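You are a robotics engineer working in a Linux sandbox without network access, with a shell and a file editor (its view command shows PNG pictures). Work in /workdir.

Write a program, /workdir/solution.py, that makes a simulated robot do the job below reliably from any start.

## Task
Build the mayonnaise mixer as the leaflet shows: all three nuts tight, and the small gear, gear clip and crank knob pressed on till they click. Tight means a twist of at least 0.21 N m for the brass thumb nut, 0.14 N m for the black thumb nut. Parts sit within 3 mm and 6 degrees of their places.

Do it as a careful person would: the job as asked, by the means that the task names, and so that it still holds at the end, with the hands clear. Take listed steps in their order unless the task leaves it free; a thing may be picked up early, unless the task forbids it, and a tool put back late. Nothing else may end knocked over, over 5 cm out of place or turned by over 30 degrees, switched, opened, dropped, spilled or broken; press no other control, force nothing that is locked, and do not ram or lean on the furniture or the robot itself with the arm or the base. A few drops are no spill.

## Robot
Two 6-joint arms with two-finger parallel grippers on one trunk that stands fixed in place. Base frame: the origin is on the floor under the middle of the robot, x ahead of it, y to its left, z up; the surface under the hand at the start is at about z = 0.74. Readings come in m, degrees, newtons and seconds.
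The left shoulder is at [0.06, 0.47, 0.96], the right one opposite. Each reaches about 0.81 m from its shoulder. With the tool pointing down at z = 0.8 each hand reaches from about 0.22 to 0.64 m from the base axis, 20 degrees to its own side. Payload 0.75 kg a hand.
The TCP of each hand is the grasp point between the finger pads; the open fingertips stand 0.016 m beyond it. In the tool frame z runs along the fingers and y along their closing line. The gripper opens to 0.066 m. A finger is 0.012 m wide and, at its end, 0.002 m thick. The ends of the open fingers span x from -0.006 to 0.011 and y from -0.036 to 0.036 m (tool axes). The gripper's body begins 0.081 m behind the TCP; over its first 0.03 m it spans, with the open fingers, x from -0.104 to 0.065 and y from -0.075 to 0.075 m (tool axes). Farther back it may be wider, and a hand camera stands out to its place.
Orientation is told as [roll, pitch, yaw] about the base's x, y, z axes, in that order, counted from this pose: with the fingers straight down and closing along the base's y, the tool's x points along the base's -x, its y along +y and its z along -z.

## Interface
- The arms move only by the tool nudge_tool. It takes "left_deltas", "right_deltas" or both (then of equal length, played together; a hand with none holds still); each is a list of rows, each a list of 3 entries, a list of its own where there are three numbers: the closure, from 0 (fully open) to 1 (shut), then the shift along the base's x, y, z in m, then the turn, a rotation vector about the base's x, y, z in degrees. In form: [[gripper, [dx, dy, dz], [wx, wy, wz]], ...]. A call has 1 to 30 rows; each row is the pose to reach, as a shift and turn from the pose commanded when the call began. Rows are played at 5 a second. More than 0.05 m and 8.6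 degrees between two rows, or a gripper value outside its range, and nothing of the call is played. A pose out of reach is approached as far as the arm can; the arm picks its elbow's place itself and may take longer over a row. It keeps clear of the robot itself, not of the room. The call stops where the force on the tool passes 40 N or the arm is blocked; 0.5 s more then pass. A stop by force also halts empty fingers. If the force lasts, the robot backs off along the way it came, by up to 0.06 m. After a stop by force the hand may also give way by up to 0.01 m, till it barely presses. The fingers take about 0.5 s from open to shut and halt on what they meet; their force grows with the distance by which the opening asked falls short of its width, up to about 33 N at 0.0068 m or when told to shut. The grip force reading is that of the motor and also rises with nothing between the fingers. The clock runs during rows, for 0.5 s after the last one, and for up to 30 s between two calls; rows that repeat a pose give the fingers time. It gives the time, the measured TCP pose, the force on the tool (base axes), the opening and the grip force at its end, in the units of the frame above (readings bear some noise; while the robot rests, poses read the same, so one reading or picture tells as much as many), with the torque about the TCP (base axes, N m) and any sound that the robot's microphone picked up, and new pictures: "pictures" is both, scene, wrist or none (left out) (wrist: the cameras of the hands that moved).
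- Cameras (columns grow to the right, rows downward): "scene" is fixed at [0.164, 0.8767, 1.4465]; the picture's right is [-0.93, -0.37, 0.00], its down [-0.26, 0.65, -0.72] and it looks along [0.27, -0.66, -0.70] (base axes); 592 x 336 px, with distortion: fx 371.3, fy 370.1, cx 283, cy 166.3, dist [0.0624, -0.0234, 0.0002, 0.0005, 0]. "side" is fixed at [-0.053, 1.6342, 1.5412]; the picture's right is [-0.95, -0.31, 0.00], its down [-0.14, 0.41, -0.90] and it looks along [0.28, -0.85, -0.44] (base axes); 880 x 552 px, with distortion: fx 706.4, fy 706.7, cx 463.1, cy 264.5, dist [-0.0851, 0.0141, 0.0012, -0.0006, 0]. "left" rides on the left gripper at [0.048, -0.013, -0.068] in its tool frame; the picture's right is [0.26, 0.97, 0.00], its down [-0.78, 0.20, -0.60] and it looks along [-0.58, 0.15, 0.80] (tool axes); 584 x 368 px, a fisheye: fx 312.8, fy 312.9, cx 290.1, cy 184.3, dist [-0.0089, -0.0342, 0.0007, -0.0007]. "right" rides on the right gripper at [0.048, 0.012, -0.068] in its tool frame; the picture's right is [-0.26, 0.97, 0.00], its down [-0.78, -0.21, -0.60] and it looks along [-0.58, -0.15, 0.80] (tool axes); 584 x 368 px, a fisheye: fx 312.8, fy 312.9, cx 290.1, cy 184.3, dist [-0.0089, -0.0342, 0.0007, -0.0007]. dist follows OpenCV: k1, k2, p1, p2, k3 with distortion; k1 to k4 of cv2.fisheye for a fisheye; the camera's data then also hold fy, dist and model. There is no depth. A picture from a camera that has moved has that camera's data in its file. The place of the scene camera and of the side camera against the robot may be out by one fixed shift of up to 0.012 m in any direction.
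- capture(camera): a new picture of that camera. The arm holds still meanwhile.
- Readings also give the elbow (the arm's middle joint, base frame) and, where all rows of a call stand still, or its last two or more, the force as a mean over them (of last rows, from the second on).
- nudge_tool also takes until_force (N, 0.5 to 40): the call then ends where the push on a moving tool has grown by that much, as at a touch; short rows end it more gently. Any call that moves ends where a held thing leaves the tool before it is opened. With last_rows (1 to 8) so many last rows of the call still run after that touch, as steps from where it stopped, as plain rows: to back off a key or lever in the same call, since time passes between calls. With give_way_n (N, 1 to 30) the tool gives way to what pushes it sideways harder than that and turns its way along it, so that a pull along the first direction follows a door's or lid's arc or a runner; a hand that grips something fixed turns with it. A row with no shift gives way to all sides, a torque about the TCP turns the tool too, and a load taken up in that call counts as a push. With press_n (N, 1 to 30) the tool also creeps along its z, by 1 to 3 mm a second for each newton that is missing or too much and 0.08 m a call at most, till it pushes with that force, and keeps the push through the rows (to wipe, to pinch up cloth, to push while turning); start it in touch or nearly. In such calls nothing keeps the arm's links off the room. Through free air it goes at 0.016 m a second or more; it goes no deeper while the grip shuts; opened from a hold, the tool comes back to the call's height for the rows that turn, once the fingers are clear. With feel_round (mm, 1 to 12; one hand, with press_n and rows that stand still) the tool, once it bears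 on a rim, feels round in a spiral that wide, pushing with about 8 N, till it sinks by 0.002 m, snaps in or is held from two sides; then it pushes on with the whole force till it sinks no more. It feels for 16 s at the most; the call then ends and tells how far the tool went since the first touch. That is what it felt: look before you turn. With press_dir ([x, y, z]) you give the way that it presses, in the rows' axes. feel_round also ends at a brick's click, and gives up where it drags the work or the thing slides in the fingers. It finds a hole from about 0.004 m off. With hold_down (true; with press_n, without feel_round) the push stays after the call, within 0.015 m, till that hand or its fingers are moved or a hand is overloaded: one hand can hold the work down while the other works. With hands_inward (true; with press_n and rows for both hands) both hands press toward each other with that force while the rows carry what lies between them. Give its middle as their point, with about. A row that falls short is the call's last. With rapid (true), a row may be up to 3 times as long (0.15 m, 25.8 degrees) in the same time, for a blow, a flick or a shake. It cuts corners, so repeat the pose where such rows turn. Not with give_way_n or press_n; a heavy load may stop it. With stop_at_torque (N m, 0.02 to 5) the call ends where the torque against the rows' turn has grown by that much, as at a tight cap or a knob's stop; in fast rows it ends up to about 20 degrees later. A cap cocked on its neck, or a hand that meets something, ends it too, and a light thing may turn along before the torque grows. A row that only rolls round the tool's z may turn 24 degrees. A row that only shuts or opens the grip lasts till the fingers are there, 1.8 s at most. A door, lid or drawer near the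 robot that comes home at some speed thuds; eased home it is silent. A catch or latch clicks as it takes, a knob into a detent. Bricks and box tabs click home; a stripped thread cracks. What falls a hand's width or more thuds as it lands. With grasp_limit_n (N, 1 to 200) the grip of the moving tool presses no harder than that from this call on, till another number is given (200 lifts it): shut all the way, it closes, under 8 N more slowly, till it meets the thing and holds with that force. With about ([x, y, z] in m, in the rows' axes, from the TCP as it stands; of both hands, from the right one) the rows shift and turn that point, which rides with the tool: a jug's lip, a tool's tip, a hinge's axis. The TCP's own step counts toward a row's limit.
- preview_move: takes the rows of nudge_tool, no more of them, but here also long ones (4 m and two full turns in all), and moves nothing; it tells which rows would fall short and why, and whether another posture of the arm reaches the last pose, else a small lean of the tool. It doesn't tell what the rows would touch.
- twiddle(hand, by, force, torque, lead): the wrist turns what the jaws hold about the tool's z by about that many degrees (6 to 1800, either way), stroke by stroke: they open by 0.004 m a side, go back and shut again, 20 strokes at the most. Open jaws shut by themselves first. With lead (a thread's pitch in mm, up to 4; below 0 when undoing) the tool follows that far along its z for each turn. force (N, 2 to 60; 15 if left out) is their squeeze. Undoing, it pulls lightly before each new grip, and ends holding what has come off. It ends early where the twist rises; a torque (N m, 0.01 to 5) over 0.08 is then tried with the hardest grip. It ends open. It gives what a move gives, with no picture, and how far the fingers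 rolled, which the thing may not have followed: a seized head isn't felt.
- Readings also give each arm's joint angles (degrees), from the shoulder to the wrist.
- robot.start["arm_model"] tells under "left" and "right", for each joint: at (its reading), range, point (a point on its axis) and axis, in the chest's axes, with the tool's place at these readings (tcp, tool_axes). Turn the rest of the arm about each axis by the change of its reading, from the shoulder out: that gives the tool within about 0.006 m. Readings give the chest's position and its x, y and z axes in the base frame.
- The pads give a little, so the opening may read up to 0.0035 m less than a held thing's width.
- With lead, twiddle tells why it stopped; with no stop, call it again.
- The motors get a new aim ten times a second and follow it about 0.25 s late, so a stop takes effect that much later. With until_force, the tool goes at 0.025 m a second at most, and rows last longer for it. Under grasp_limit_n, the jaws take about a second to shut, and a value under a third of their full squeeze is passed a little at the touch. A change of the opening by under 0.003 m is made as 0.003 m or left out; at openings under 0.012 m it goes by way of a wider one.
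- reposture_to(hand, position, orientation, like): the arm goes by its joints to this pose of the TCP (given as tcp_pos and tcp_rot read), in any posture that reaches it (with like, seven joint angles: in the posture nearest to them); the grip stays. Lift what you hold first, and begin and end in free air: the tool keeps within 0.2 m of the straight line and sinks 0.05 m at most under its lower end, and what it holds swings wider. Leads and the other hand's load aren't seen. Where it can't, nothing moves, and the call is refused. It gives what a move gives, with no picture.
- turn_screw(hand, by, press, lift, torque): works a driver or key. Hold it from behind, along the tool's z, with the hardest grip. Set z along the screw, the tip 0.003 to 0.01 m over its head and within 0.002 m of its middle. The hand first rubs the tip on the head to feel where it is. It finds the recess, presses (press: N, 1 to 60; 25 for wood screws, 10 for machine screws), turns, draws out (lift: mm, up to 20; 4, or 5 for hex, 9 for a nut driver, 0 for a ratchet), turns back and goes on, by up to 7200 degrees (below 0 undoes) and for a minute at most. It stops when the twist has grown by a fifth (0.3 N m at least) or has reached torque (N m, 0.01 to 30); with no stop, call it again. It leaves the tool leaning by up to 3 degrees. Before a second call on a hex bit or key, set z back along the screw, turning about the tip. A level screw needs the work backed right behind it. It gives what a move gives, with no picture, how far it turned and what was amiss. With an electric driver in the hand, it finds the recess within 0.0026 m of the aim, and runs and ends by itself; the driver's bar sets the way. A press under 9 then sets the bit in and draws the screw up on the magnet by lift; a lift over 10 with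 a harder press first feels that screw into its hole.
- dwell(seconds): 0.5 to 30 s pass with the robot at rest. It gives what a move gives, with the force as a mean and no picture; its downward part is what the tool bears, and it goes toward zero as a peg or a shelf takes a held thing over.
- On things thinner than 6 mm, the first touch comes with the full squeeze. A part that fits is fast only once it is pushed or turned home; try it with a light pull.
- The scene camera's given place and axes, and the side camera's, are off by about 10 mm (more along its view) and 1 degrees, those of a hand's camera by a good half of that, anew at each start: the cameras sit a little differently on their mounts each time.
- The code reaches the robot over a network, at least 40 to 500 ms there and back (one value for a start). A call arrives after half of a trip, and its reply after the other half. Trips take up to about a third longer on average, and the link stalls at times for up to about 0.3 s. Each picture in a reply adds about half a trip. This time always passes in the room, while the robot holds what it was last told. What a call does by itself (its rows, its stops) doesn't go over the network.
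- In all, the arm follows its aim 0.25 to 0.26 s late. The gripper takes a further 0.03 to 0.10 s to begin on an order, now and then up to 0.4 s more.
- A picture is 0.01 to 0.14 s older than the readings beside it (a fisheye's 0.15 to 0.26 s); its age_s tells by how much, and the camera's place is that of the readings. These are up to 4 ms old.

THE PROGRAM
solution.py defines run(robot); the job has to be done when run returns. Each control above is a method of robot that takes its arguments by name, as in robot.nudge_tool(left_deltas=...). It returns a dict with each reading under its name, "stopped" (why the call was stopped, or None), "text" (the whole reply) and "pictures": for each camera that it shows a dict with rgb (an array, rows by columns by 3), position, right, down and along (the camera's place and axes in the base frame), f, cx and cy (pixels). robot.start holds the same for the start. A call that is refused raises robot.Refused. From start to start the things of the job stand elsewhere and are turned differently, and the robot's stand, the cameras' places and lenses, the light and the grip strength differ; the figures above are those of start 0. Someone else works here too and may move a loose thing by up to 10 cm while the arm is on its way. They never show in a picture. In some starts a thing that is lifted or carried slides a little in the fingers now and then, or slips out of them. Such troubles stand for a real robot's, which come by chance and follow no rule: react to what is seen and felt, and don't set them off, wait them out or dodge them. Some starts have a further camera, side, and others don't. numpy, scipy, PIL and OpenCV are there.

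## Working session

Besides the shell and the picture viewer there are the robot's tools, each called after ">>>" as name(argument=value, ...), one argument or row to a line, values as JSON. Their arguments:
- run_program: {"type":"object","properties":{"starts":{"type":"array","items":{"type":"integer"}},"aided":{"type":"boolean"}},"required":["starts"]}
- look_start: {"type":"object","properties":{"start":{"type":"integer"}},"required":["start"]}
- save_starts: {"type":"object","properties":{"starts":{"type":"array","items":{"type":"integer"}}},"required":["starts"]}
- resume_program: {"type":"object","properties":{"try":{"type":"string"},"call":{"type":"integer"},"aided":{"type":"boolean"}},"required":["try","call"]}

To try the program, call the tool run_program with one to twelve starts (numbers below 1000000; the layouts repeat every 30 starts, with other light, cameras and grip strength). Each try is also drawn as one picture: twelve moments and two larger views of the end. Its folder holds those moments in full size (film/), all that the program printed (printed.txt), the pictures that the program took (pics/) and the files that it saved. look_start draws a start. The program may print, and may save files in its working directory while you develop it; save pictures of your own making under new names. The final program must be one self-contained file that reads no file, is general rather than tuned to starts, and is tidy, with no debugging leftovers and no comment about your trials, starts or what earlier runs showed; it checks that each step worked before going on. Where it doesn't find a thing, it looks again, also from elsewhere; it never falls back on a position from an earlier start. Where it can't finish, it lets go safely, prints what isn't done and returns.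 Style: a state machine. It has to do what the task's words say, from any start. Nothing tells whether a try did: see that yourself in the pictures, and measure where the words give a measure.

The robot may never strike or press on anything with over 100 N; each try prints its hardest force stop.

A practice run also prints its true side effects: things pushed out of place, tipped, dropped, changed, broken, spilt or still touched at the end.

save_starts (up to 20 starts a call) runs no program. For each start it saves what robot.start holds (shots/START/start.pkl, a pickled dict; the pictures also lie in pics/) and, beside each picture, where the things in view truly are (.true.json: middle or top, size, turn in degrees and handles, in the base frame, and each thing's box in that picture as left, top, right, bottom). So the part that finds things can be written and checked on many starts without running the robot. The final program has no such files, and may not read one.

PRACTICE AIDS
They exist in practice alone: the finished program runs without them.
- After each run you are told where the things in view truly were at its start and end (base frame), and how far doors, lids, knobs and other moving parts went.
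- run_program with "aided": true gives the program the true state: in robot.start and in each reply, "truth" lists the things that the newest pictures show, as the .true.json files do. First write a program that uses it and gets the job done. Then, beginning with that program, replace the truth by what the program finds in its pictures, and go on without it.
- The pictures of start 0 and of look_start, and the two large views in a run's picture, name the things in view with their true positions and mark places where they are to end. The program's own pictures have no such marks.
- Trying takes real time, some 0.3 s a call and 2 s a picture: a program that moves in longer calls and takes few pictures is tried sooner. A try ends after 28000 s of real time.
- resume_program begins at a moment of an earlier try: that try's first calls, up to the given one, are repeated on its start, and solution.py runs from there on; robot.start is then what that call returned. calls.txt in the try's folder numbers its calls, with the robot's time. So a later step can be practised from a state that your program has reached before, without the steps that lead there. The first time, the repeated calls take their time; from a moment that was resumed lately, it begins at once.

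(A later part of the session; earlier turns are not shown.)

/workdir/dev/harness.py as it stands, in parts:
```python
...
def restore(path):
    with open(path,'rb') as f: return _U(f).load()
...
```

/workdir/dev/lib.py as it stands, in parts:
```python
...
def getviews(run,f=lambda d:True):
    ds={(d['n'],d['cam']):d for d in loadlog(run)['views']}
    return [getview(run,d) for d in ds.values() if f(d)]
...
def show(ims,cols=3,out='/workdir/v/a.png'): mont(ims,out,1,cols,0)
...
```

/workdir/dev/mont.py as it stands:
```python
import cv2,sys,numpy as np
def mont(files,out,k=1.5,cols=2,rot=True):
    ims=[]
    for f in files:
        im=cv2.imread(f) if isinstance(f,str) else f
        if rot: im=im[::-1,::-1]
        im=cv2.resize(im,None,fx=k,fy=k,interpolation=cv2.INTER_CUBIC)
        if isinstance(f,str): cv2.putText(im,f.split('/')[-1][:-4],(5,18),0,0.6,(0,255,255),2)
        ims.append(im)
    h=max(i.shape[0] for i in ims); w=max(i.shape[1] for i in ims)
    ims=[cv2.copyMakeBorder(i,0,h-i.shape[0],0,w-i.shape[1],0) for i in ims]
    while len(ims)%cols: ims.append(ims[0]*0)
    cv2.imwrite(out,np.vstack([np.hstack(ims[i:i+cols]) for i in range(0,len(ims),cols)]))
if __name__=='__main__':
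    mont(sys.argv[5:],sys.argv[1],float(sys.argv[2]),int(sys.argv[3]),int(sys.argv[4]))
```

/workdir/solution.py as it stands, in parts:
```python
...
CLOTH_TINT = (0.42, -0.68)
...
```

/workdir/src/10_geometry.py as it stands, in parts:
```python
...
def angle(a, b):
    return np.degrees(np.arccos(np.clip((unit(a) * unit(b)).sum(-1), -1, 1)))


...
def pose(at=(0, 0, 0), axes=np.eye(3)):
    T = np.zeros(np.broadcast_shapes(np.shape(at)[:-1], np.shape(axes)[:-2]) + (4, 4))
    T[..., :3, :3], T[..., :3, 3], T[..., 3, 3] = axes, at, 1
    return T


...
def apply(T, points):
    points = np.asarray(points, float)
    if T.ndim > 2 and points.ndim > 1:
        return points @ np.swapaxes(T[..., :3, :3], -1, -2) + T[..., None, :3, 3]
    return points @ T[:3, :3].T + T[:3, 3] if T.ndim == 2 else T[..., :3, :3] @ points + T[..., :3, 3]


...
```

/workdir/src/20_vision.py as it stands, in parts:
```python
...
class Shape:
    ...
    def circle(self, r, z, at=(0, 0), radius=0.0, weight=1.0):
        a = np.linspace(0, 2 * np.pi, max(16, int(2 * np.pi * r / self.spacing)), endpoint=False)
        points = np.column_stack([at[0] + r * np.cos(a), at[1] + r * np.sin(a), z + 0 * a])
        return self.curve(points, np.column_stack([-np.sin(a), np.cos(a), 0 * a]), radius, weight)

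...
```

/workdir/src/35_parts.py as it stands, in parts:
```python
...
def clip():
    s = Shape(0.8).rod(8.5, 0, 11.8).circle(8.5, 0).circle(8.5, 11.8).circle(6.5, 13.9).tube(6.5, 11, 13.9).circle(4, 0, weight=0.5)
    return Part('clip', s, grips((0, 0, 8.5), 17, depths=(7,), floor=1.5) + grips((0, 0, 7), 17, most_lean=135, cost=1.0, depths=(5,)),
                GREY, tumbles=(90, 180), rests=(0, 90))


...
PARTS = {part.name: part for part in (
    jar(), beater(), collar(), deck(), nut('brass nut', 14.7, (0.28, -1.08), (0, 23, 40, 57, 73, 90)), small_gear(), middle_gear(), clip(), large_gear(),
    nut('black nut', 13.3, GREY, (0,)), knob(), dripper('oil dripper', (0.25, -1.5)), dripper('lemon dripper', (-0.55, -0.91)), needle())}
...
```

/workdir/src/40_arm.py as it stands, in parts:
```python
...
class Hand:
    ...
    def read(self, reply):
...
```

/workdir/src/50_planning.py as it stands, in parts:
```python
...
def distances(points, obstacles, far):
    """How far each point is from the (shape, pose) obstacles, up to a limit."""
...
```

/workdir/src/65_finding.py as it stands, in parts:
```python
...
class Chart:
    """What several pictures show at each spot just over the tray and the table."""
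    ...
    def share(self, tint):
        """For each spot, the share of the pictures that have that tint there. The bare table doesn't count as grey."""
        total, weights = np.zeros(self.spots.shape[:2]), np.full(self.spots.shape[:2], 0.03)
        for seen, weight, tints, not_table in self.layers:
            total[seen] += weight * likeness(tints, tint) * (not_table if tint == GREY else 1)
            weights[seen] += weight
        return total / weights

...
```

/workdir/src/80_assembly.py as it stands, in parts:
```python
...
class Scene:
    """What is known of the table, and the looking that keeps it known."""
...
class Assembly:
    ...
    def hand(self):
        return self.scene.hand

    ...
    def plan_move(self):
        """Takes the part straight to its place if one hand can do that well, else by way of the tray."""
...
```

```bash
cd /workdir && sed -n 271,540p src/80_assembly*; cat dev/harness.py dev/m1.py dev/build.py dev/find_test.py dev/m_data.py
```

```text
        note('plan', take.hand.name, direct, 'least', least, 'lean', take.grip.lean, take.grip.touch, take.grip.opening)
        if not np.isfinite(least):
            raise Trouble(f'there is no way to take the {part.name}')
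        if direct > least + 3.5 + 3 * thing.stopovers:
            cost, first, rest = plan_stopover(part, takes, gives, scene.hiders(thing) + scene.clutter, scene.obstacles(thing))
            note('stopover', cost, first and (first.hand.name, first.grip.lean, rest[:3, 3].round(), angle(rest[:3, 2], Z)))
            if cost < direct + 2.5 - 3 * thing.stopovers:
                take, self.goal, self.stopover = first, rest, True
            elif not np.isfinite(direct):
                raise Trouble(f'there is no way to bring the {part.name} to its place')
        scene.use(take.hand)
        self.grip, thing.pose = take.grip, take.pose
        return self.take_part

    def take_part(self):
        scene, thing, part, hand, grip = self.scene, self.thing, self.thing.part, self.hand, self.grip
        hand.set_opening(grip.opening)
        view = look_from(hand, hand.joints_for(thing.pose @ grip.pose @ shift(z=-STANDOFF)), scene.obstacles())
        fit = refit([view], part, thing.pose, scene.hiders(thing), 1.5, 1.5)
        note('last look', fit.score, fit.count, twist(fit.pose @ pose(grip.touch), thing.pose @ pose(grip.touch)))
        if fit.score < 0.3:
            raise Trouble(f'the {part.name} is not before the fingers')
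        thing.pose = fit.pose
        tool = thing.pose @ grip.pose
        go_straight(hand, tool @ shift(z=-20))
        hand.settle(tool @ shift(z=-20), (0, 0, 10), 1.2, 2)
        go_straight(hand, tool, 6)
        hand.settle(tool, (0, 0, 10), 1.5, 2)
        work_fingers(hand, 0)
        note('gripped', hand.opening, grip.width, twist(np.eye(4), inv(hand.tool) @ tool), hand.squeeze)
        if not holding(hand, grip):
            raise Trouble(f'the fingers missed the {part.name}')
        hand.load = part.shape, squared(inv(hand.tool) @ thing.pose, grip)
        thing.pose, thing.missed_at = None, ()
        go_straight(hand, shift(z=LIFT) @ hand.tool, 8, rest=2, pictures='wrist')
        measure_load(hand, part, grip)
        return self.put_down if self.stopover else self.carry_part

    def bring_over(self, goal, rise, higher=12):
        """Carries the part to that height over a pose, and sees how it is held then."""
        hand = self.hand
        travel(hand, hand.joints_for(tool_for(hand, goal, rise + higher)), self.scene.obstacles())
        go_straight(hand, tool_for(hand, goal, rise), 8, rest=2, pictures='wrist')
        measure_load(hand, self.thing.part, self.grip)

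    def put_down(self):
        hand, goal = self.hand, self.goal
        self.bring_over(goal, 20)
        hand.steer(tool_for(hand, goal, 5), hand.load[1][:3, 3])
        hand.steer(tool_for(hand, goal, -1), hand.load[1][:3, 3], 2.0, touching=True)
        if height_over(hand, goal) > 0.5:
            bear_down(hand, goal, 2.5)
        note('put down', twist(hand.tool @ hand.load[1], goal))
        self.thing.stopovers += 1
        self.let_go()
        return self.choose_part

    def carry_part(self):
        scene, thing, hand, grip = self.scene, self.thing, self.hand, self.grip
        goals = self.goal @ thing.part.spins
        cost = access(hand, goals @ inv(hand.load[1]), grip.opening, thing.rise, scene.obstacles())
        goal = goals[cost.argmin()]
        self.bring_over(goal, thing.rise, 45 if thing.part.name == 'collar' else 12)
        shape, T = (thing.parent.part.shape, thing.parent.pose) if thing.parent else (BASE, np.eye(4))
        fit = fit_shape([hand.view()], shape, T, [1, 1, 1, 0.3, 0.3, 0.3], 6, [pair for pair in scene.hiders() if pair[0] is not shape],
                        pivot=apply(inv(T), goal[:3, 3]))
        note('parent', fit.score, fit.count, twist(fit.pose @ inv(T) @ goal, goal))
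        self.goal = fit.pose @ inv(T) @ goal if fit.score > 0.35 else goal
        return self.fit_part

    # Fitting it

    def fit_part(self):
        thing, hand = self.thing, self.hand
        self.clicks = hand.clicks
        if not slide_on(hand, self.goal, thing.depth, THREAD + 1.4 if thing.joint == 'screw' else max(thing.depth - 3.3, 1.6)):
            raise Trouble(f'the {thing.part.name} does not go on')
        return {'rest': self.seat_part, 'press': self.press_part, 'screw': self.start_nut}[thing.joint]

    def let_go(self):
        hand = self.hand
        self.thing.pose, hand.load = hand.tool @ hand.load[1], None
        ease(hand)
        work_fingers(hand, self.grip.opening)
        back_off(hand)

    def seat_part(self):
        thing = self.thing
        if not push_home(self.hand, self.goal, 2.5):
            raise Trouble(f'the {thing.part.name} does not go home')
        thing.placed = thing.fast = True
        self.let_go()
        return self.check_part

    def press_part(self):
        thing, hand = self.thing, self.hand
        if not push_home(hand, self.goal, 3.5):
            raise Trouble(f'the {thing.part.name} does not go home')
        thing.placed, thing.fast = True, press_down(hand, self.goal, np.arange(9, hand.squeeze, 4), self.clicks)
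        self.let_go()
        thing.pose = self.goal
        return self.check_part

    def press_top(self):
        """Presses the part home with the fingertips, which takes no grip."""
        scene, thing = self.scene, self.thing
        top = thing.pose @ shift(z=thing.part.shape.skin[:, 2].max())
        tools, corners = pressing_tools(top)
        costs = np.array([access(hand, shift(z=3) @ tools, 8, 15, scene.obstacles()) + (angle(tools[:, :3, 2], -Z) / 35) ** 2 for hand in scene.hands])
        k, choice = np.unravel_index(costs.argmin(), costs.shape)
        if not np.isfinite(costs.min()):
            raise Trouble(f'there is no way to press the {thing.part.name}')
        hand, tool, corner = scene.hands[k], tools[choice], corners[choice]
        scene.use(hand)
        hand.set_opening(8)
        view = look_from(hand, hand.joints_for(shift(z=18) @ tool), scene.obstacles())
        fit = refit([view], thing.part, thing.pose, scene.hiders(thing), 1.0, 0.3)
        note('top', hand.name, angle(tool[:3, 2], -Z), fit.score, twist(fit.pose, thing.pose))
        tool = pose(fit.pose[:3, 3] - thing.pose[:3, 3]) @ tool
        hand.steer(shift(z=4) @ tool, corner)
        hand.settle(shift(z=4) @ tool, corner)
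        hand.steer(tool, corner, 2.0, touching=True)
        hand.load = Shape(), pose(corner)
        try:
            thing.fast = press_down(hand, tool @ pose(corner), (5, 12, 18, 24, 30, 35), hand.clicks)
        finally:
            hand.load = None
        go_straight(hand, shift(z=25) @ hand.tool, 8)
        if not thing.fast:
            raise Trouble(f'the {thing.part.name} did not click')
        return self.check_part

    def start_nut(self):
        """Turns the nut onto its thread as far as the hand can from where it is."""
        thing, hand, goal = self.thing, self.hand, self.goal
        centre, G = shift(z=height_over(hand, goal)) @ goal, inv(hand.load[1])
        begin, length = longest_stroke(hand, centre, G, self.grip.width, self.scene.obstacles())
        thing.placed, thing.turned = True, float(np.clip(length - begin % 360, 0, 180))
        note('first stroke', begin, length, thing.turned, height_over(hand, goal))
        if thing.turned:
            sweep(hand, centre, G, 0, -thing.turned, PITCH * thing.turned / 360, touching=True, push=hand.bearing(2, hand.load[1][:3, 3]))
        self.let_go()
        thing.pose = shift(z=THREAD - PITCH * thing.turned / 360) @ goal
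        return self.check_part

    def turn_nut(self):
        """Turns the nut down stroke by stroke, till two strokes in a row end at the twist that makes it tight."""
        scene, thing, part = self.scene, self.thing, self.thing.part
        obstacles, centre = scene.obstacles(thing), thing.pose
        hand, grip, (begin, length) = max(
            ((hand, grip, longest_stroke(hand, centre, grip.pose, grip.opening, obstacles))
             for hand in scene.hands for grip in part.grips if grip.opening > grip.width + 10 and abs(grip.lean) < 80),
            key=lambda way: way[2][1] - 60 * way[1].cost + 20 * (way[0] is self.hand))
        note('strokes', hand.name, grip.lean, length)
        if length < 20:
            raise Trouble(f'there is no room to turn the {part.name}')
        scene.use(hand)
        self.grip = grip
        hand.set_opening(grip.opening)
        view = look_from(hand, hand.joints_for(centre @ spin(2, begin) @ grip.pose @ shift(z=-STANDOFF)), scene.obstacles())
        fit = refit([view], part, centre, scene.hiders(thing), 1.0, 0.5)
        note('nut', fit.score, twist(fit.pose, centre))
        centre = pose((*fit.pose[:2, 3], centre[2, 3]), centre[:3, :3])
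        go_straight(hand, centre @ spin(2, begin) @ grip.pose, 6)
        squeeze, torque = TWISTS[part.name]
        stops, limit = 0, max(thing.turned, 2200) + 500
        while stops < 2 and thing.turned < limit:
            hand.settle(centre @ spin(2, begin) @ grip.pose, (0, 0, 10), 1.2, 2)
            work_fingers(hand, 0, grasp_limit_n=squeeze)
            if not holding(hand, grip):
                raise Trouble(f'the fingers missed the {part.name}')
            stroke = min(length, 50 if stops else max(2300 - thing.turned, 100))
            reply = sweep(hand, centre, grip.pose, begin, begin - stroke, PITCH * stroke / 360, touching=True, stop_at_torque=torque)
            turned = wrap(begin - stroke / 2 - heading((inv(centre) @ hand.tool @ inv(grip.pose))[:3, 0])) + stroke / 2
            stops = stops + 1 if 'torque' in (reply['stopped'] or '') and thing.turned + turned > 1700 else 0
            thing.turned += turned
            centre[2, 3] = thing.pose[2, 3] = thing.place[2, 3] + max(THREAD - PITCH * thing.turned / 360, 0)
            note('stroke', turned, thing.turned, twist(hand.tool, centre @ spin(2, begin - turned) @ grip.pose)[:3], reply[hand.name + '_torque'], hand.opening, str(reply['stopped'])[:16], reply.get('heard', ''))
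            work_fingers(hand, grip.opening, grasp_limit_n=200)
            if stops < 2:
                sweep(hand, centre, grip.pose, begin - turned, begin, pace=16, rapid=True)
        back_off(hand)
        if stops < 2:
            raise Trouble(f'the {part.name} does not get tight')
        thing.fast = True
        return self.check_part

    # Checking it

    def check_part(self):
        """Sees that the part is in its place. One that is not is taken again, one that isn't fast is made fast."""
        scene, thing, part = self.scene, self.thing, self.thing.part
        views = scene.look_at(thing.middle, 150 + 0.3 * part.size, 2, (0.8, 0.9, 0.7)[thing.setbacks % 3], thing)
        scene.follow_tray(views)
        others = scene.hiders(thing)
        for other in scene.things:
            if other.part.name == 'large gear' and other.done and not scene.things[-5].placed:
                other.pose = other.place @ spin(2, heading(turned_to_pin(views, other.part, other.pose, scene.hiders(other)).pose[:3, 0]) - heading(other.place[:3, 0]))
        fit = refit(views, part, thing.pose, others, 2.5, 3)
        off, tilt = fit.pose[:3, 3] - thing.place[:3, 3], angle(fit.pose[:3, 2], Z)
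        note('CHECK', part.name, fit.score, fit.count, off, tilt, truth_of(self, thing))
        if fit.score < 0.3 or norm(off[:2]) > 3 or tilt > 6 or off[2] > 3 + THREAD * (not thing.fast):
            thing.missed_at += (thing.middle,)
            if len(thing.missed_at) > 1:
                thing.placed = thing.fast = False
                thing.pose, thing.fell = fit.pose if fit.score > 0.3 else None, True
            raise Trouble(f'the {part.name} is not in its place')
        if thing.fast:
            off[2] = 0
        thing.pose = pose(thing.place[:3, 3] + off) @ spin(2, heading(fit.pose[:3, 0]))
        thing.done = thing.fast
        return self.choose_part if thing.done else self.turn_nut if thing.joint == 'screw' else self.press_top

    # Setbacks, and the end

    def recover(self):
        """Gets the hand clear, and goes on from how things are."""
        scene, thing, hand = self.scene, self.thing, self.hand
        if thing is None:
            return self.get_ready
        if hand.load and holding(hand, self.grip) and not thing.placed:
            ease(hand)
            back_off(hand)
            return self.put_down if self.stopover else self.carry_part
        if hand.load:
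            thing.fell, thing.missed_at = True, (apply(hand.tool @ hand.load[1], thing.part.middle),)
        if hand.closure == 1:
            hand.load = None
            work_fingers(hand, self.grip.opening, grasp_limit_n=200)
        if clearance(hand.tool[None], moving_points(hand), scene.obstacles())[0] < 15:
            back_off(hand)
        return self.choose_part

    def give_up(self):
        """Puts down what the hand holds."""
        scene, hand, part = self.scene, self.hand, self.thing and self.thing.part
        if hand.load and holding(hand, self.grip):
            poses = np.concatenate([resting_poses(part, tilt, scene.hiders() + scene.clutter).reshape(-1, 4, 4) for tilt in part.rests or part.tilts])
            self.goal = poses[access(hand, poses @ inv(hand.load[1]), self.grip.opening, LIFT, scene.obstacles()).argmin()]
            back_off(hand)
            self.put_down()
        elif hand.closure == 1:
            hand.load = None
            work_fingers(hand, self.grip.opening)
            back_off(hand)
        return self.finish

    def finish(self):
        park(self.hand, self.scene.obstacles())


def run(robot):
    try:
        job = Assembly(robot)
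    except Trouble as trouble:
        print(f'Nothing is done: {trouble}.')
        return
    job.run(job.get_ready)
    left = [thing.part.name for thing in job.scene.things if not thing.done]
    print('Not done: ' + ', '.join(left) + '.' if left else 'The mixer is built.')


# ---- DEV HARNESS ----
import pickle as _pk, time as _tm, traceback as _tb, sys as _sys, types as _ty, os as _os
class Logged:
    def __init__(s,robot,n=0):
        s._r=robot; s.start=robot.start; s.Refused=robot.Refused; s.n=n; s.calls=[]; s.views=[]; s.t=robot.start.get('t',0); s.truth={}; s.seen(robot.start)
    def seen(s,rep):
        for name in {t['name'] for t in rep.get('truth',[])}: s.truth[name]=[t for t in rep['truth'] if t['name']==name]
    def __getattr__(s,name):
        def f(**kw):
            rep=getattr(s._r,name)(**kw); s.n+=1; s.t=rep.get('t',s.t); s.seen(rep)
            s.calls.append(dict(n=s.n,name=name,kw=kw,rep={k:v for k,v in rep.items() if k!='pictures'}))
            for c,p in rep.get('pictures',{}).items(): p['n']=s.n; p['cam']=c; _os.makedirs('my',exist_ok=True); cv2.imwrite(f'my/{s.n:03d}_{c}.png',p['rgb'][:,:,::-1],[cv2.IMWRITE_PNG_COMPRESSION,1])
            return rep
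        return f
LOG=None; _logf=None
def note(*a):
    global _logf
    if _logf is None: _logf=open('log.txt','a')
    np.set_printoptions(precision=2,suppress=True,linewidth=200)
    print(f'[{LOG.n} {LOG.t:.0f}s cpu{_tm.process_time():.0f}]' if LOG else '',*[round(float(x),2) if isinstance(x,(float,np.floating)) else x for x in a],file=_logf,flush=True)
def brief(r): return {k:(v[:70] if isinstance(v,str) else v) for k,v in r.items() if k not in('text','truth','pictures','t') and v is not None and not k.startswith(('left_','right_','chest','stopped in')) and 'joints allow' not in k}
_view0=Hand.view
def _view(self):
    v=_view0(self); picture=self.reply['pictures'][self.name]; v.n=picture.get('n')
    LOG.views.append(dict(n=v.n,cam=self.name,pose=v.pose,mount=self.mount,opening=self.opening,reading=self.reading,cast=self.cast,tag=getattr(LOG,'__dict__').get('tag'),load=self.load and ([n for n,p in PARTS.items() if p.shape is self.load[0]][0],self.load[1]),lens={k:x for k,x in picture.items() if k!='rgb'}))
    return v
Hand.view=_view
TRUE={'jar':'mixer jar','collar':'splash collar','deck':'gear deck','brass nut':'brass thumb nut','black nut':'black thumb nut','clip':'gear clip','knob':'crank knob','needle':'drip needle'}
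def truth_of(job,thing,at=None):
    ts=LOG.truth.get(TRUE.get(thing.part.name,thing.part.name),[])
    if not ts: return ''
    O=np.mean([h.shoulder-h.errors[:3] for h in job.scene.hands],0); O=np.array([round((O[0]-15)/50)*50+15,round((O[1]+2)/50)*50-2,752.])
    at=thing.middle if at is None else at
    t=min(ts,key=lambda t:norm(np.array(t['centre'])*1000-O-at))
    return f"TRUE {(np.array(t['centre'])*1000-O).round().astype(int)} z {(np.array(t['foot_top_z'])*1000-752).round().astype(int)} tilt {t['tilt']}"
class _P(_pk.Pickler):
    def persistent_id(s,o):
        if isinstance(o,Logged): return ('robot',)
        if isinstance(o,type) and globals().get(o.__name__) is o and o.__module__==Hand.__module__: return ('g',o.__name__)
        if 'Part' in globals() and isinstance(o,Part): return ('part',o.name)
        if isinstance(o,Shape):
            for n,p in PARTS.items():
                if p.shape is o: return ('shape',n)
            for n in ('BASE','ROOM_FOR_PARTS','ROOM_FOR_LEAFLET'):
                if o is globals()[n]: return ('g',n)
            if o is LEAFLET.shape: return ('leaflet',)
        if isinstance(o,dict) and 'pictures' in o: return ('reply',_pk.dumps({k:v for k,v in o.items() if k!='pictures'}))
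        if isinstance(o,View): return ('none',)
class _U(_pk.Unpickler):
    def persistent_load(s,p):
        return LOG if p[0]=='robot' else LEAFLET.shape if p[0]=='leaflet' else globals()[p[1]] if p[0]=='g' else PARTS[p[1]] if p[0]=='part' else PARTS[p[1]].shape if p[0]=='shape' else _pk.loads(p[1]) if p[0]=='reply' else None
def checkpoint(state,label=''):
    _os.makedirs('ck',exist_ok=True); LOG.tag=(label,state[0].scene.things.index(state[0].step))
    with open(f'ck/{LOG.n}.pkl','wb') as f: _P(f).dump(state)
    if LOG.n-getattr(checkpoint,'n',0)>60: flush(); checkpoint.n=LOG.n
def restore(path):
    with open(path,'rb') as f: return _U(f).load()
def flush():
    with open('log.pkl','wb') as f: _pk.dump(dict(calls=LOG.calls,views=LOG.views),f)
def begin(robot):
    if 'RESUME' in globals():
        job,state=restore(f'{RESUME[0]}/ck/{RESUME[1]}.pkl'); job.step.setbacks=min(job.step.setbacks,3)
        for a,b in zip(job.scene.things,kit()): a.seat,a.depth,a.joint,a.rise=b.seat,b.depth,b.joint,b.rise
        return job,getattr(job,'choose_part' if state=='finish' else state)
    job=Assembly(robot); return job,job.get_ready
def run(robot):
    global LOG,RESUME
    if 'RESUMES' in globals() and robot.start['t']>0:
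        RESUME=min(RESUMES,key=lambda r:norm(np.subtract(r[2],list(robot.start['left_tcp_pos'])+list(robot.start['right_tcp_pos']))))
    LOG=Logged(robot,globals().get('RESUME',(0,0))[1])
    try: main(LOG)
    except Exception: note(_tb.format_exc()); print(_tb.format_exc()[-700:])
    flush()
def main(robot):
    job,state=begin(robot)
    job.run(state)
    left=[t.part.name for t in job.scene.things if not t.done]
    print('Not done:',left) if left else print('built'); note('END',left)
"""python3 dev/build.py [main.py] [run call] : src + harness + main -> solution.py ; no args: final build"""
import sys,glob,re
src=''.join(open(f).read() for f in sorted(glob.glob('/workdir/src/[0-9]*.py')))
if len(sys.argv)>1:
    src+=open('/workdir/dev/harness.py').read()
    if len(sys.argv)>2:
        import pickle
        class U(pickle.Unpickler): pass
        L=[]
        for run,n in zip(sys.argv[2::2],sys.argv[3::2]):
            c=[c for c in pickle.load(open(f'/workdir/runs/{run}/log.pkl','rb'))['calls'] if c['n']<=int(n) and 'left_tcp_pos' in c['rep']][-1]['rep']
            L.append((f'/workdir/runs/{run}',int(n),list(c['left_tcp_pos'])+list(c['right_tcp_pos'])))
        src+=f"RESUMES={L}\n"
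    src+=open(sys.argv[1]).read()
else:
    out=[]; 
    for l in src.split('\n'):
        if re.match(r'\s*(note|checkpoint)\(',l): continue
        out.append(l)
    src='\n'.join(out).rstrip()+'\n'
src="import os as _o\nfor _k in ('OMP_NUM_THREADS','OPENBLAS_NUM_THREADS'): _o.environ[_k]='1'\n"*(len(sys.argv)>1)+src
compile(src,'solution.py','exec'); open('/workdir/solution.py','w').write(src); print(len(src.split('\n')),'lines')
"""find_test.py runs... : the survey's finding, offline, against the truth; saves runs/X/job.pkl"""
exec(open('/workdir/dev/lib.py').read())
claims=[]
def note(*a):
    if a[0]=='claim': claims.append(a)
for run in sys.argv[1:]:
    st=int(run.split('start')[1]); O=true_origin(st); log=loadlog(run); claims.clear(); t0=time.time()
    job,_=restore(sorted(glob.glob(f'runs/{run}/ck/*.pkl'),key=lambda f:int(os.path.basename(f)[:-4]))[0]); scene=job.scene
    vs=getviews(run,lambda d:d['tag']=='survey' or isinstance(d['tag'],tuple) and d['tag'][0]=='survey')
    for v in vs: v.hand=[h for h in scene.hands if h.name==v.d['cam']][0]; v.cast=v.hand.cast
    scene.things=kit(); scene.look_over=lambda *a: vs; job.survey(); del scene.look_over; out=[]
    for th in scene.things:
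        if th.pose is None: out.append('MISSING '+th.part.name); continue
        c=apply(th.pose,(0,0,th.part.shape.skin[:,2].max()/2)); ts=[t for cl in log['calls'] for t in cl['rep'].get('truth',[]) if t['name']==TRUE.get(th.part.name,th.part.name)]
        t=min(ts,key=lambda t:norm(np.array(t['centre'])*1000-O-c)); d=norm(np.array(t['centre'])*1000-O-c); a=angle(th.pose[:3,2],Z)
        if th.part.name!='deck' and (d>7 or abs(a-t['tilt'])>12): out.append(f"{th.part.name} off {d:.0f} tilt {a:.0f}/{t['tilt']}")
    job.step=scene.things[0]
    with open(f'runs/{run}/job.pkl','wb') as f: _P(f).dump(job)
    print(st,f'{time.time()-t0:.0f}s','weak:',*[f'{c[1]} {c[2]:.2f}' for c in claims if c[4] and c[2]<0.47],'| false:',*[f'{c[1]} {c[2]:.2f}{c[3][:2].astype(int)}' for c in claims if not c[4] and c[2]>0.3],'|',*out,flush=True)
def main(robot):
    job,state=begin(robot); scene=job.scene
    LOG.tag='cal'; job.get_ready(); LOG.tag='survey'; job.survey(); checkpoint((job,'choose_part'))
    for th in sorted(scene.things,key=lambda t:-t.pose[1,3] if t.pose is not None else 0):
        if th.pose is None: note('MISSING',th.part.name); continue
        if th.part.name in('jar','deck','beater'): note('FOUND',th.part.name,th.middle,truth_of(job,th)); continue
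        LOG.tag=(scene.things.index(th),th.part.name,th.middle); was=th.middle
        views=scene.look_at(th.middle,125+0.43*th.part.size,2,but=th); ok=scene.spot(th,views)
        note('FOUND' if ok else 'REJECTED',th.part.name,th.middle,angle(th.pose[:3,2],Z),truth_of(job,th))
    checkpoint((job,'choose_part'))
```

View /workdir/v/a.png

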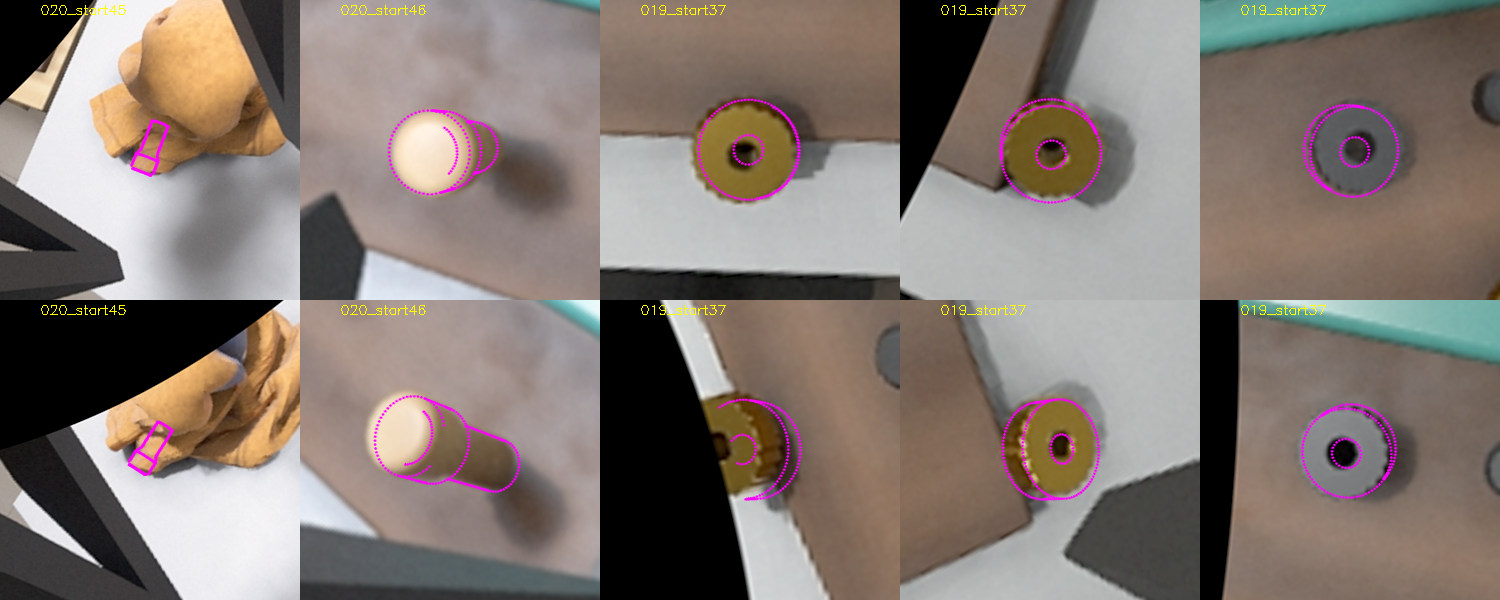

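```bash
cd /workdir && cat dev/lib.py dev/t.py dev/data_sum.py; ls shots | head -50
```

```text
import glob,pickle,json,sys,os,time
for _f in sorted(glob.glob('/workdir/src/[0-9]*.py')): exec(compile(open(_f).read(),_f,'exec'),globals())
exec(open('/workdir/dev/harness.py').read())
def note(*a): print(*[round(float(x),2) if isinstance(x,(float,np.floating)) else x for x in a]) if VERBOSE else None
VERBOSE=True
sys.path.insert(0,'/workdir/dev')
from mont import mont
np.set_printoptions(precision=2,suppress=True,linewidth=170)
def loadlog(run): return pickle.load(open(f'/workdir/runs/{run}/log.pkl','rb'))
def getview(run,d):
    p=dict(d['lens']); fs=glob.glob(f"/workdir/runs/{run}/my/{d['n']:03d}_{d['cam']}.png"); p['rgb']=cv2.imread(fs[0])[:,:,::-1].copy()
    v=View(p); v.pose=d['pose']; v.blockers=[(finger_shape(d['opening']),inv(d['mount']))]; v.d=d; v.cast=d.get('cast',v.cast); v.n=d['n']; v.run=run
    return v
def getviews(run,f=lambda d:True):
    ds={(d['n'],d['cam']):d for d in loadlog(run)['views']}
    return [getview(run,d) for d in ds.values() if f(d)]
def ortho(v,x0,x1,y0,y1,z,k=4,T=None):
    xs=np.arange(x1,x0,-1/k); ys=np.arange(y1,y0,-1/k)
    P=np.stack(np.broadcast_arrays(xs[:,None],ys[None,:],z),-1).astype(float)
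    if T is not None: P=apply(T,P)
    uv=v.project(P).astype(np.float32)
    im=cv2.remap(np.ascontiguousarray(v.rgb[:,:,::-1]),uv[...,0],uv[...,1],cv2.INTER_CUBIC)
    st=20 if x1-x0>100 else 10
    for x in np.arange(np.ceil(x0/st)*st,x1,st):
        r=int((x1-x)*k); cv2.line(im,(0,r),(12,r),(0,255,255)); cv2.putText(im,f'{x:.0f}',(14,r+4),0,0.4,(0,255,255),1)
        for y in np.arange(np.ceil(y0/st)*st,y1,st): cv2.circle(im,(int((y1-y)*k),r),1,(255,0,255),-1)
    for y in np.arange(np.ceil(y0/st)*st,y1,st):
        c=int((y1-y)*k); cv2.line(im,(c,0),(c,12),(0,255,255)); cv2.putText(im,f'{y:.0f}',(c-12,24),0,0.4,(0,255,255),1)
    return im
def draw(v,items,k=3,crop=None,others=(),rot=False,gain=1,label=None):
    im=cv2.resize(np.ascontiguousarray(v.rgb[:,:,::-1]),None,fx=k,fy=k,interpolation=cv2.INTER_CUBIC)
    if gain!=1: im=(255*(im/255.)**(1/gain)).astype(np.uint8)
    cols=[(255,0,255),(0,255,0),(0,255,255),(255,255,0),(0,0,255)]
    for j,(s,T) in enumerate(items):
        i,P,uv,n=seen_edges(v,s,T,others)
        for u in uv: cv2.circle(im,tuple(np.round(((u+.5)*k-.5)*16).astype(int)),int(0.8*16),cols[j%5],-1,cv2.LINE_AA,4)
    if crop is not None:
        (cx,cy),w,h=crop
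        im=cv2.getRectSubPix(im,(int(w*k),int(h*k)),(float(int(cx*k)),float(int(cy*k))))
    im=im[::-1,::-1].copy() if rot else im
    if label is not None: cv2.putText(im,str(label),(3,14),0,0.45,(0,255,255),1)
    return im
def virtual(v,T,half,px=300,items=(),gain=1,label=None,up=None,ticks=False):
    """pinhole re-rendering aimed at T's origin with T's z up in the picture; half = half width in mm"""
    eye=v.pose[:3,3]; c=T[:3,3]; a=unit(c-eye); up=T[:3,2] if up is None else up
    r=unit(np.cross(a,up)); d=np.cross(a,r); g=(np.arange(px)+.5)/px*2*half-half
    P=c+g[None,:,None]*r+g[:,None,None]*d; uv=v.project(P).astype(np.float32)
    im=cv2.remap(np.ascontiguousarray(v.rgb[:,:,::-1]),uv[...,0],uv[...,1],cv2.INTER_CUBIC)
    if gain!=1: im=(255*(im/255.)**(1/gain)).astype(np.uint8)
    def pix(W):
        W=W-eye; W=W*(norm(c-eye)/(W@a))[:,None]; return (np.column_stack([W@r,W@d])+half)/(2*half)*px-.5
    cols=[(255,0,255),(0,255,0),(0,255,255),(255,255,0),(0,0,255)]
    for j,(s,S) in enumerate(items):
        i,Q,_,n=seen_edges(v,s,S)
        for u in pix(apply(S,Q)): cv2.circle(im,tuple(np.round(u*16).astype(int)),int(0.7*16),cols[j%5],-1,cv2.LINE_AA,4)
    if ticks:
        zs=np.arange(-60,121,5.)
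        for z,u in zip(zs,pix(c+zs[:,None]*up)):
            cv2.line(im,(0,int(u[1])),(10 if z%10==0 else 5,int(u[1])),(0,255,255))
            if z%10==0: cv2.putText(im,f'{z:.0f}',(12,int(u[1])+4),0,0.35,(0,255,255),1)
        for x,u in zip(zs,pix(c+zs[:,None]*r)): cv2.line(im,(int(u[0]),px),(int(u[0]),px-(16 if x==0 else 10 if x%10==0 else 5)),(0,255,255))
    if label is not None: cv2.putText(im,str(label),(40,14),0,0.45,(0,255,255),1)
    return im
def show(ims,cols=3,out='/workdir/v/a.png'): mont(ims,out,1,cols,0)
def bundle(obs,poses,doubt,make,par,sig,widths=(8,5,3,2,2,2),centres=None,verbose=True):
    """obs: (view,pose index,arg,others); make(par,arg)->Shape; sig: prior sd of the free parameters"""
    free=list(sig); par=dict(par); p0=dict(par); poses=[T.copy() for T in poses]; centres=centres or [T.copy() for T in poses]
    nf=len(free); N=nf+6*len(poses); doubt=np.broadcast_to(np.array(doubt,float),(len(poses),6))
    for width in widths:
        rows=[]; cache={}
        for v,j,arg,oth in obs:
            key=repr(arg)
            if key not in cache:
                s=make(par,arg); alt=[]
                for k in free:
                    for e in (1e-3,-1e-3):
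                        a=make({**par,k:par[k]+e},arg)
                        if len(a.edges)==len(s.edges): break
                    alt.append((a,e))
                cache[key]=(s,alt)
            s,alt=cache[key]; T=poses[j]
            i,P,uv,n=seen_edges(v,s,T,oth)
            if len(i)<8: rows.append(None); continue
            eye=apply(inv(T),v.pose[:3,3])
            J=[((v.project(apply(T,a.contour(eye)[i]))-uv)*n).sum(1)/e if not np.array_equal(a.edges,s.edges) else np.zeros(len(i)) for a,e in alt]
            J+=[((v.project(apply(nudged(T,st,np.zeros(3)),P))-uv)*n).sum(1)/.01 for st in .01*np.eye(6)]
            o,c=edges_across(v,uv,n,np.ceil(width+1))
            rows.append((np.r_[np.arange(nf),nf+6*j+np.arange(6)],np.array(J).T,o,c,s.edges[i,7]*min(1,300/len(i))))
        pr=np.r_[[1/sig[k]**2 for k in free],(1/np.square(doubt+1e-3)).ravel()]
        so=np.r_[[par[k]-p0[k] for k in free],np.concatenate([np.r_[(inv(C)@T)[:3,3],turn_of(inv(C)@T)] for C,T in zip(centres,poses)])]
        x=np.zeros(N)
        for sg in np.geomspace(width/2,max(width/4.5,.45),5):
            H=np.diag(pr); b=-pr*(so+x)
            for r in rows:
                if r is None: continue
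                ix,J,o,c,w=r; m=o-(J@x[ix])[:,None]; l=c*np.exp(-.5*(m/sg)**2); t=l.sum(1); tr=w/(t+.25)/sg**2
                H[np.ix_(ix,ix)]+=(J*(tr*t)[:,None]).T@J; b[ix]+=J.T@(tr*(l*m).sum(1))
            x+=np.linalg.solve(H,b)
        for a,k in enumerate(free): par[k]+=x[a]
        poses=[nudged(T,x[nf+6*j:nf+6*j+6],np.zeros(3)) for j,T in enumerate(poses)]
    sc=np.array([0 if r is None else ((np.minimum(1.6*r[3],1)*np.exp(-.5*((r[2]-(r[1]@x[r[0]])[:,None])/.8)**2)).max(1)@r[4]/r[4].sum()) for r in rows])
    sd=np.sqrt(np.diag(np.linalg.inv(H)))
    if verbose: print(' '.join(f'{k}={par[k]:.2f}({sd[a]:.2f})' for a,k in enumerate(free))); print('scores',np.percentile(sc,[0,10,50,90]))
    return par,poses,sc
def shot(s): return pickle.load(open(f'/workdir/shots/{s}/start.pkl','rb'))
def shot_truth(s):
    return json.load(open(f'/workdir/shots/{s}/pics/000_scene.true.json'))['things']
def true_origin(s):
    for f in glob.glob(f'/workdir/shots/{s%30}/pics/*.true.json'):
        for t in json.load(open(f))['things']:
            if t['name']=='gear deck': return np.array([round((t['centre'][0]*1000-40-15)/50)*50+15,round((t['centre'][1]*1000+250+2)/50)*50-2,752.])
class FakeRobot:
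    Refused=Exception
    def __init__(s,n): s.start=shot(n)
def plot(rows,names,scale,out='/workdir/v/a.png',W=1700,H=140):
    """rows: list of lists of series"""
    im=np.full((H*len(rows),W,3),255,np.uint8)
    for j,ser in enumerate(rows):
        y0=H//2+H*j; k=H/4/np.broadcast_to(scale,len(rows))[j]; cv2.line(im,(0,y0),(W,y0),(170,170,170)); cv2.putText(im,f'{names[j]} (grid {H/4/k:g})',(2,y0-H//2+14),0,.5,(0,0,0))
        for dd in(-1,1): cv2.line(im,(0,y0+H//4*dd),(W,y0+H//4*dd),(225,225,225))
        for a,c in zip(ser,((0,0,255),(255,0,0),(0,160,0),(0,160,255))):
            P=np.column_stack([10+np.arange(len(a))*(W-20)/len(a),y0-k*np.asarray(a)]).astype(np.int32); cv2.polylines(im,[P],False,c,1,cv2.LINE_AA)
            for p in P: cv2.circle(im,tuple(map(int,p)),2,c,-1)
    cv2.imwrite(out,im)
exec(open('/workdir/dev/lib.py').read())
ims=[]
for run,k in (('020_start45',11),('020_start46',11),('019_start37',4),('019_start37',5),('019_start37',10)):
    job=restore(f'runs/{run}/job.pkl'); th=job.scene.things[k]
    vs=getviews(run,lambda d:d['tag']=='survey'); print(th.middle)
    for v in best_views(vs,th.middle,30,[]): ims.append(virtual(v,pose(th.middle),150 if run[-1]=='5' else 45,300,[(th.part.shape,th.pose)],gain=1.4,label=run,up=unit([1,0,1.])))
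    if run[-1]=='5': print(job.scene.clutter[1][0].skin[:18,:2].astype(int).tolist())
show(ims[::2]+ims[1::2],5)
"""data_sum.py runs... : compares the poses found in m_data runs with the truth"""
exec(open('/workdir/dev/lib.py').read())
import re
for run in sys.argv[1:]:
    st=int(run.split('start')[1]); O=true_origin(st); txt=open(f'runs/{run}/log.txt').read(); log=loadlog(run)
    if 'Traceback' in txt: print(st,'CRASH',txt.strip().split('\n')[-1]); continue
    job,_=restore(sorted(glob.glob(f'runs/{run}/ck/*.pkl'),key=lambda f:int(os.path.basename(f)[:-4]))[-1])
    out=[]; sc=[(m[0],float(m[1])) for m in re.findall(r'spot ([a-z ]+) ([\d.]+) ',txt)]
    for th in job.scene.things:
        if th.pose is None: out.append('MISSING '+th.part.name); continue
        c=apply(th.pose,(0,0,th.part.shape.skin[:,2].max()/2)); ts=[t for cl in log['calls'] for t in cl['rep'].get('truth',[]) if t['name']==TRUE.get(th.part.name,th.part.name)]
        t=min(ts[::-1],key=lambda t:norm(np.array(t['centre'])*1000-O-c)); d=norm(np.array(t['centre'])*1000-O-c); a=angle(th.pose[:3,2],Z)
        if th.part.name!='deck' and (d>4 or abs(a-t['tilt'])>5): out.append(f"{th.part.name} off {d:.0f} tilt {a:.0f}/{t['tilt']}")
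    lf=re.search(r'leaflet ([\d.]+) \[(.*?)\] (\S+)',txt)
    print(st,'leaf',lf[1],np.array(lf[2].split(),float).astype(int)[:2],int(float(lf[3])),'cloth',len(job.scene.clutter)-1,'low:',*[f'{n} {s}' for n,s in sc if s<0.47],'|',*out)
0
1
10
11
12
13
14
15
16
17
18
19
2
20
21
22
23
24
25
26
27
28
29
3
4
5
6
7
8
9
```

```bash
cd /workdir && export OMP_NUM_THREADS=1 OPENBLAS_NUM_THREADS=1 && cat > dev/plan_test.py <<'EOF'
"""plan_test.py runs... : plans every step offline from the last checkpoint of a data run"""
exec(open('/workdir/dev/lib.py').read())
VERBOSE=False
Scene.use=lambda s,h: setattr(s,'hand',h)
for run in sys.argv[1:]:
    job,_=restore(sorted(glob.glob(f'runs/{run}/ck/*.pkl'),key=lambda f:int(os.path.basename(f)[:-4]))[-1]); scene=job.scene; out=[]; t0=time.time(); worst=0
    for th in scene.things:
        job.step=job.thing=th
        if th.pose is None: out.append('MISSING '+th.part.name); th.pose=th.place; th.placed=True; continue
        s=''
        for k in range(4):
            t1=time.time()
            try: job.plan_move()
            except Trouble as e: s+=' FAIL('+str(e)[19:30]+')'; th.pose=th.place; break
            worst=max(worst,time.time()-t1)
            s+=f' {scene.hand.name[0]}{job.grip.lean}'; th.pose=job.goal
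            if not job.stopover: break
            th.stopovers+=1; s+=f'>({angle(th.pose[:3,2],Z):.0f})'
        th.placed=True
        out.append(th.part.name.replace(' ','')[:7]+s)
    print(run[-2:],f'{time.time()-t0:.0f}s/{worst:.0f}s',' | '.join(out),flush=True)
EOF
(python3 dev/plan_test.py 019_start36 019_start37 020_start3{8,9} 020_start4{0..8} > /tmp/plan.txt 2>&1 &) ; timeout 570 python3 dev/find_test.py 020_start45 020_start46 019_start36 019_start37 020_start3{8,9} 020_start4{0,1,2,3,4,7,8}; cat /tmp/plan.txt
```

```text
45 33s weak: | false: knob 0.43[-127   66] clip 0.40[ 191 -255] black nut 0.31[ 196 -258] | knob off 589 tilt 90/0
46 34s weak: | false: small gear 0.36[-34 408] | knob off 11 tilt 0/0 lemon dripper off 7 tilt 90/90 MISSING needle
36 33s weak: | false: needle 0.46[-162  216] clip 0.38[-170  276] |
37 32s weak: brass nut 0.40 black nut 0.34 | false: | brass nut off 13 tilt 21/0 black nut off 10 tilt 7/0
38 29s weak: | false: |
39 36s weak: | false: clip 0.30[ -55 -412] |
40 33s weak: | false: needle 0.43[-173  177] small gear 0.37[-131  433] |
41 35s weak: | false: needle 0.50[ 134 -266] needle 0.45[ 206 -256] black nut 0.44[ 211 -255] |
42 33s weak: | false: |
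43 36s weak: | false: clip 0.34[-27 424] |
44 37s weak: | false: needle 0.34[127 137] black nut 0.31[193 -82] |
47 32s weak: | false: needle 0.36[ 248 -166] small gear 0.34[ 244 -188] |
48 28s weak: | false: | brass nut off 6 tilt 15/0
36 3s/0s jar l-36 | beater r-20 | collar l-36 | deck r-10 | brassnu r-20 | brassnu r-20 | smallge r-10 | middleg r-28 | clip r-28 | largege r-28 | blacknu r-28 | knob r-36 | oildrip l-36 | lemondr l-44 | needle l-52 | needle l68
37 2s/0s jar l-28 | beater l-28 | collar l-28 | deck r36 | brassnu l-20 | brassnu r-20 | smallge r-36 | middleg r-44 | clip l-36 | largege r-52 | blacknu FAIL(take the bl) | knob FAIL(take the kn) | oildrip l-28 | lemondr l36 | needle l76 | needle FAIL(take the ne)
38 3s/0s jar l-10 | beater l-20 | collar l-10 | deck r28 | brassnu r-44 | brassnu r20 | smallge r-36 | middleg r-44 | clip l-20 | largege l-36 | blacknu l-36 | knob l-44 | oildrip l-52 | lemondr l-20 | needle l-68 | needle FAIL(take the ne)
39 4s/1s jar r-28 | beater r-10 | collar l44 | deck r0 | brassnu r-10 | brassnu r0 | smallge r-10 | middleg r-20 | clip r-20 | largege r-20 | blacknu r-20 | knob r-28 | oildrip l-44 | lemondr l0>(0) r-10 | needle r52 | needle FAIL(take the ne)
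40 3s/0s jar l-36 | beater r-20 | collar l-36 | deck r0 | brassnu r-20 | brassnu r0 | smallge r-10 | middleg r-20 | clip r-20 | largege r28 | blacknu r-28 | knob r76 | oildrip l-36 | lemondr l-44 | needle l-52 | needle FAIL(take the ne)
41 3s/0s jar l-20 | MISSING beater | collar l-20 | deck r-20 | brassnu r-36 | brassnu r-10 | smallge r-28 | middleg r-36 | clip l-28 | largege r-44 | blacknu r-44 | knob r52 | oildrip l-20 | lemondr l-28 | needle l76 | needle FAIL(take the ne)
42 2s/0s jar l-36 | beater r-44 | collar l-36 | deck r-20 | brassnu r-36 | brassnu r-10 | smallge r-28 | middleg r36 | clip r-28 | largege r-44 | blacknu r-44 | knob FAIL(take the kn) | oildrip l-36 | lemondr l-52 | needle l-44 | needle FAIL(take the ne)
43 2s/0s jar l-36 | beater r-36 | collar l-36 | deck r-20 | brassnu l-36 | brassnu r-10 | smallge r-28 | middleg r-36 | clip r-28 | largege r-44 | blacknu r-44 | knob r60 | oildrip l-36 | lemondr l-44 | needle l84 | needle FAIL(take the ne)
44 3s/1s jar l-20 | beater l-28 | collar l-20 | deck r-20 | brassnu r44 | brassnu r-28 | smallge r-28 | middleg r-36 | clip l-28 | largege r-44 | blacknu l-44 | knob r-120>(85) r-52 | oildrip l-20 | lemondr l28 | needle l-76 | needle FAIL(take the ne)
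45 3s/0s jar l-28 | beater r-28 | collar l-28 | deck r0 | brassnu r-28 | brassnu r-20 | smallge r-10 | middleg r-36 | clip r-20 | largege r36 | blacknu r-28 | knob FAIL(take the kn) | oildrip l-28 | lemondr l36 | needle l-68 | needle l-44
46 3s/0s jar l-10 | MISSING beater | collar l-10 | deck r-10 | brassnu r36 | brassnu r0 | smallge r-20 | middleg r-28 | clip l-28 | largege r44 | blacknu r-28 | knob r-36 | oildrip l-10 | lemondr l-60 | needle l-10 | needle FAIL(take the ne)
47 3s/0s jar l-20 | beater l-28 | collar l-20 | deck r-20 | brassnu r-36 | brassnu r-10 | smallge r-28 | middleg r-36 | clip l-28 | largege r44 | blacknu l-44 | knob l-52 | oildrip l-20 | lemondr l28 | needle l-52 | needle l-52
48 2s/0s jar l-28 | beater l-36 | collar l-28 | deck r28 | brassnu r-44 | brassnu r-20 | smallge r-36 | middleg r-36 | clip l-36 | largege r-52 | blacknu l-52 | knob l-44 | oildrip l-28 | lemondr l36 | needle l-28 | needle l-44
```

```bash
cd /workdir && export OMP_NUM_THREADS=1 OPENBLAS_NUM_THREADS=1 && cat > dev/t.py <<'EOF'
exec(open('/workdir/dev/lib.py').read())
run='020_start45'
job=restore(f'runs/{run}/job.pkl'); th=job.scene.things[11]
print(th.middle, distances(apply(th.pose,th.part.core),job.scene.clutter,50).round().astype(int)[::8]); print(job.scene.clutter[1][0].skin.astype(int)[[0,5,10,18,36]])
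vs=getviews(run,lambda d:d['tag']=='survey')
for v in vs: v.cast=[h for h in job.scene.hands if h.name==v.d['cam']][0].cast
ch=Chart(vs,(-205,-580),(300,720))
ims=[]
for tint in (CLOTH_TINT,PARTS['knob'].tint):
    im=cv2.cvtColor((ch.share(tint)*255).clip(0,255).astype(np.uint8),cv2.COLOR_GRAY2BGR)
    for p in job.scene.clutter[1][0].skin: cv2.circle(im,(int((p[1]+580)/2.5),int((p[0]+205)/2.5)),1,(0,0,255),-1)
    p=th.middle; cv2.circle(im,(int((p[1]+580)/2.5),int((p[0]+205)/2.5)),3,(0,255,0),1)
    ims.append(cv2.resize(im,None,fx=2,fy=2))
show(ims,1)
EOF
python3 dev/t.py
```

```text
[-67.63 650.22  -6.37] [  4   1   0   0  -2  -2   5  -4  -5  -5  -6   6   4   3  -9  -1 -11 -12   5]
[[102 570 -12]
 [-65 712 -12]
 [-82 634 -12]
 [ 92 575  12]
 [ 58 595  52]]
```

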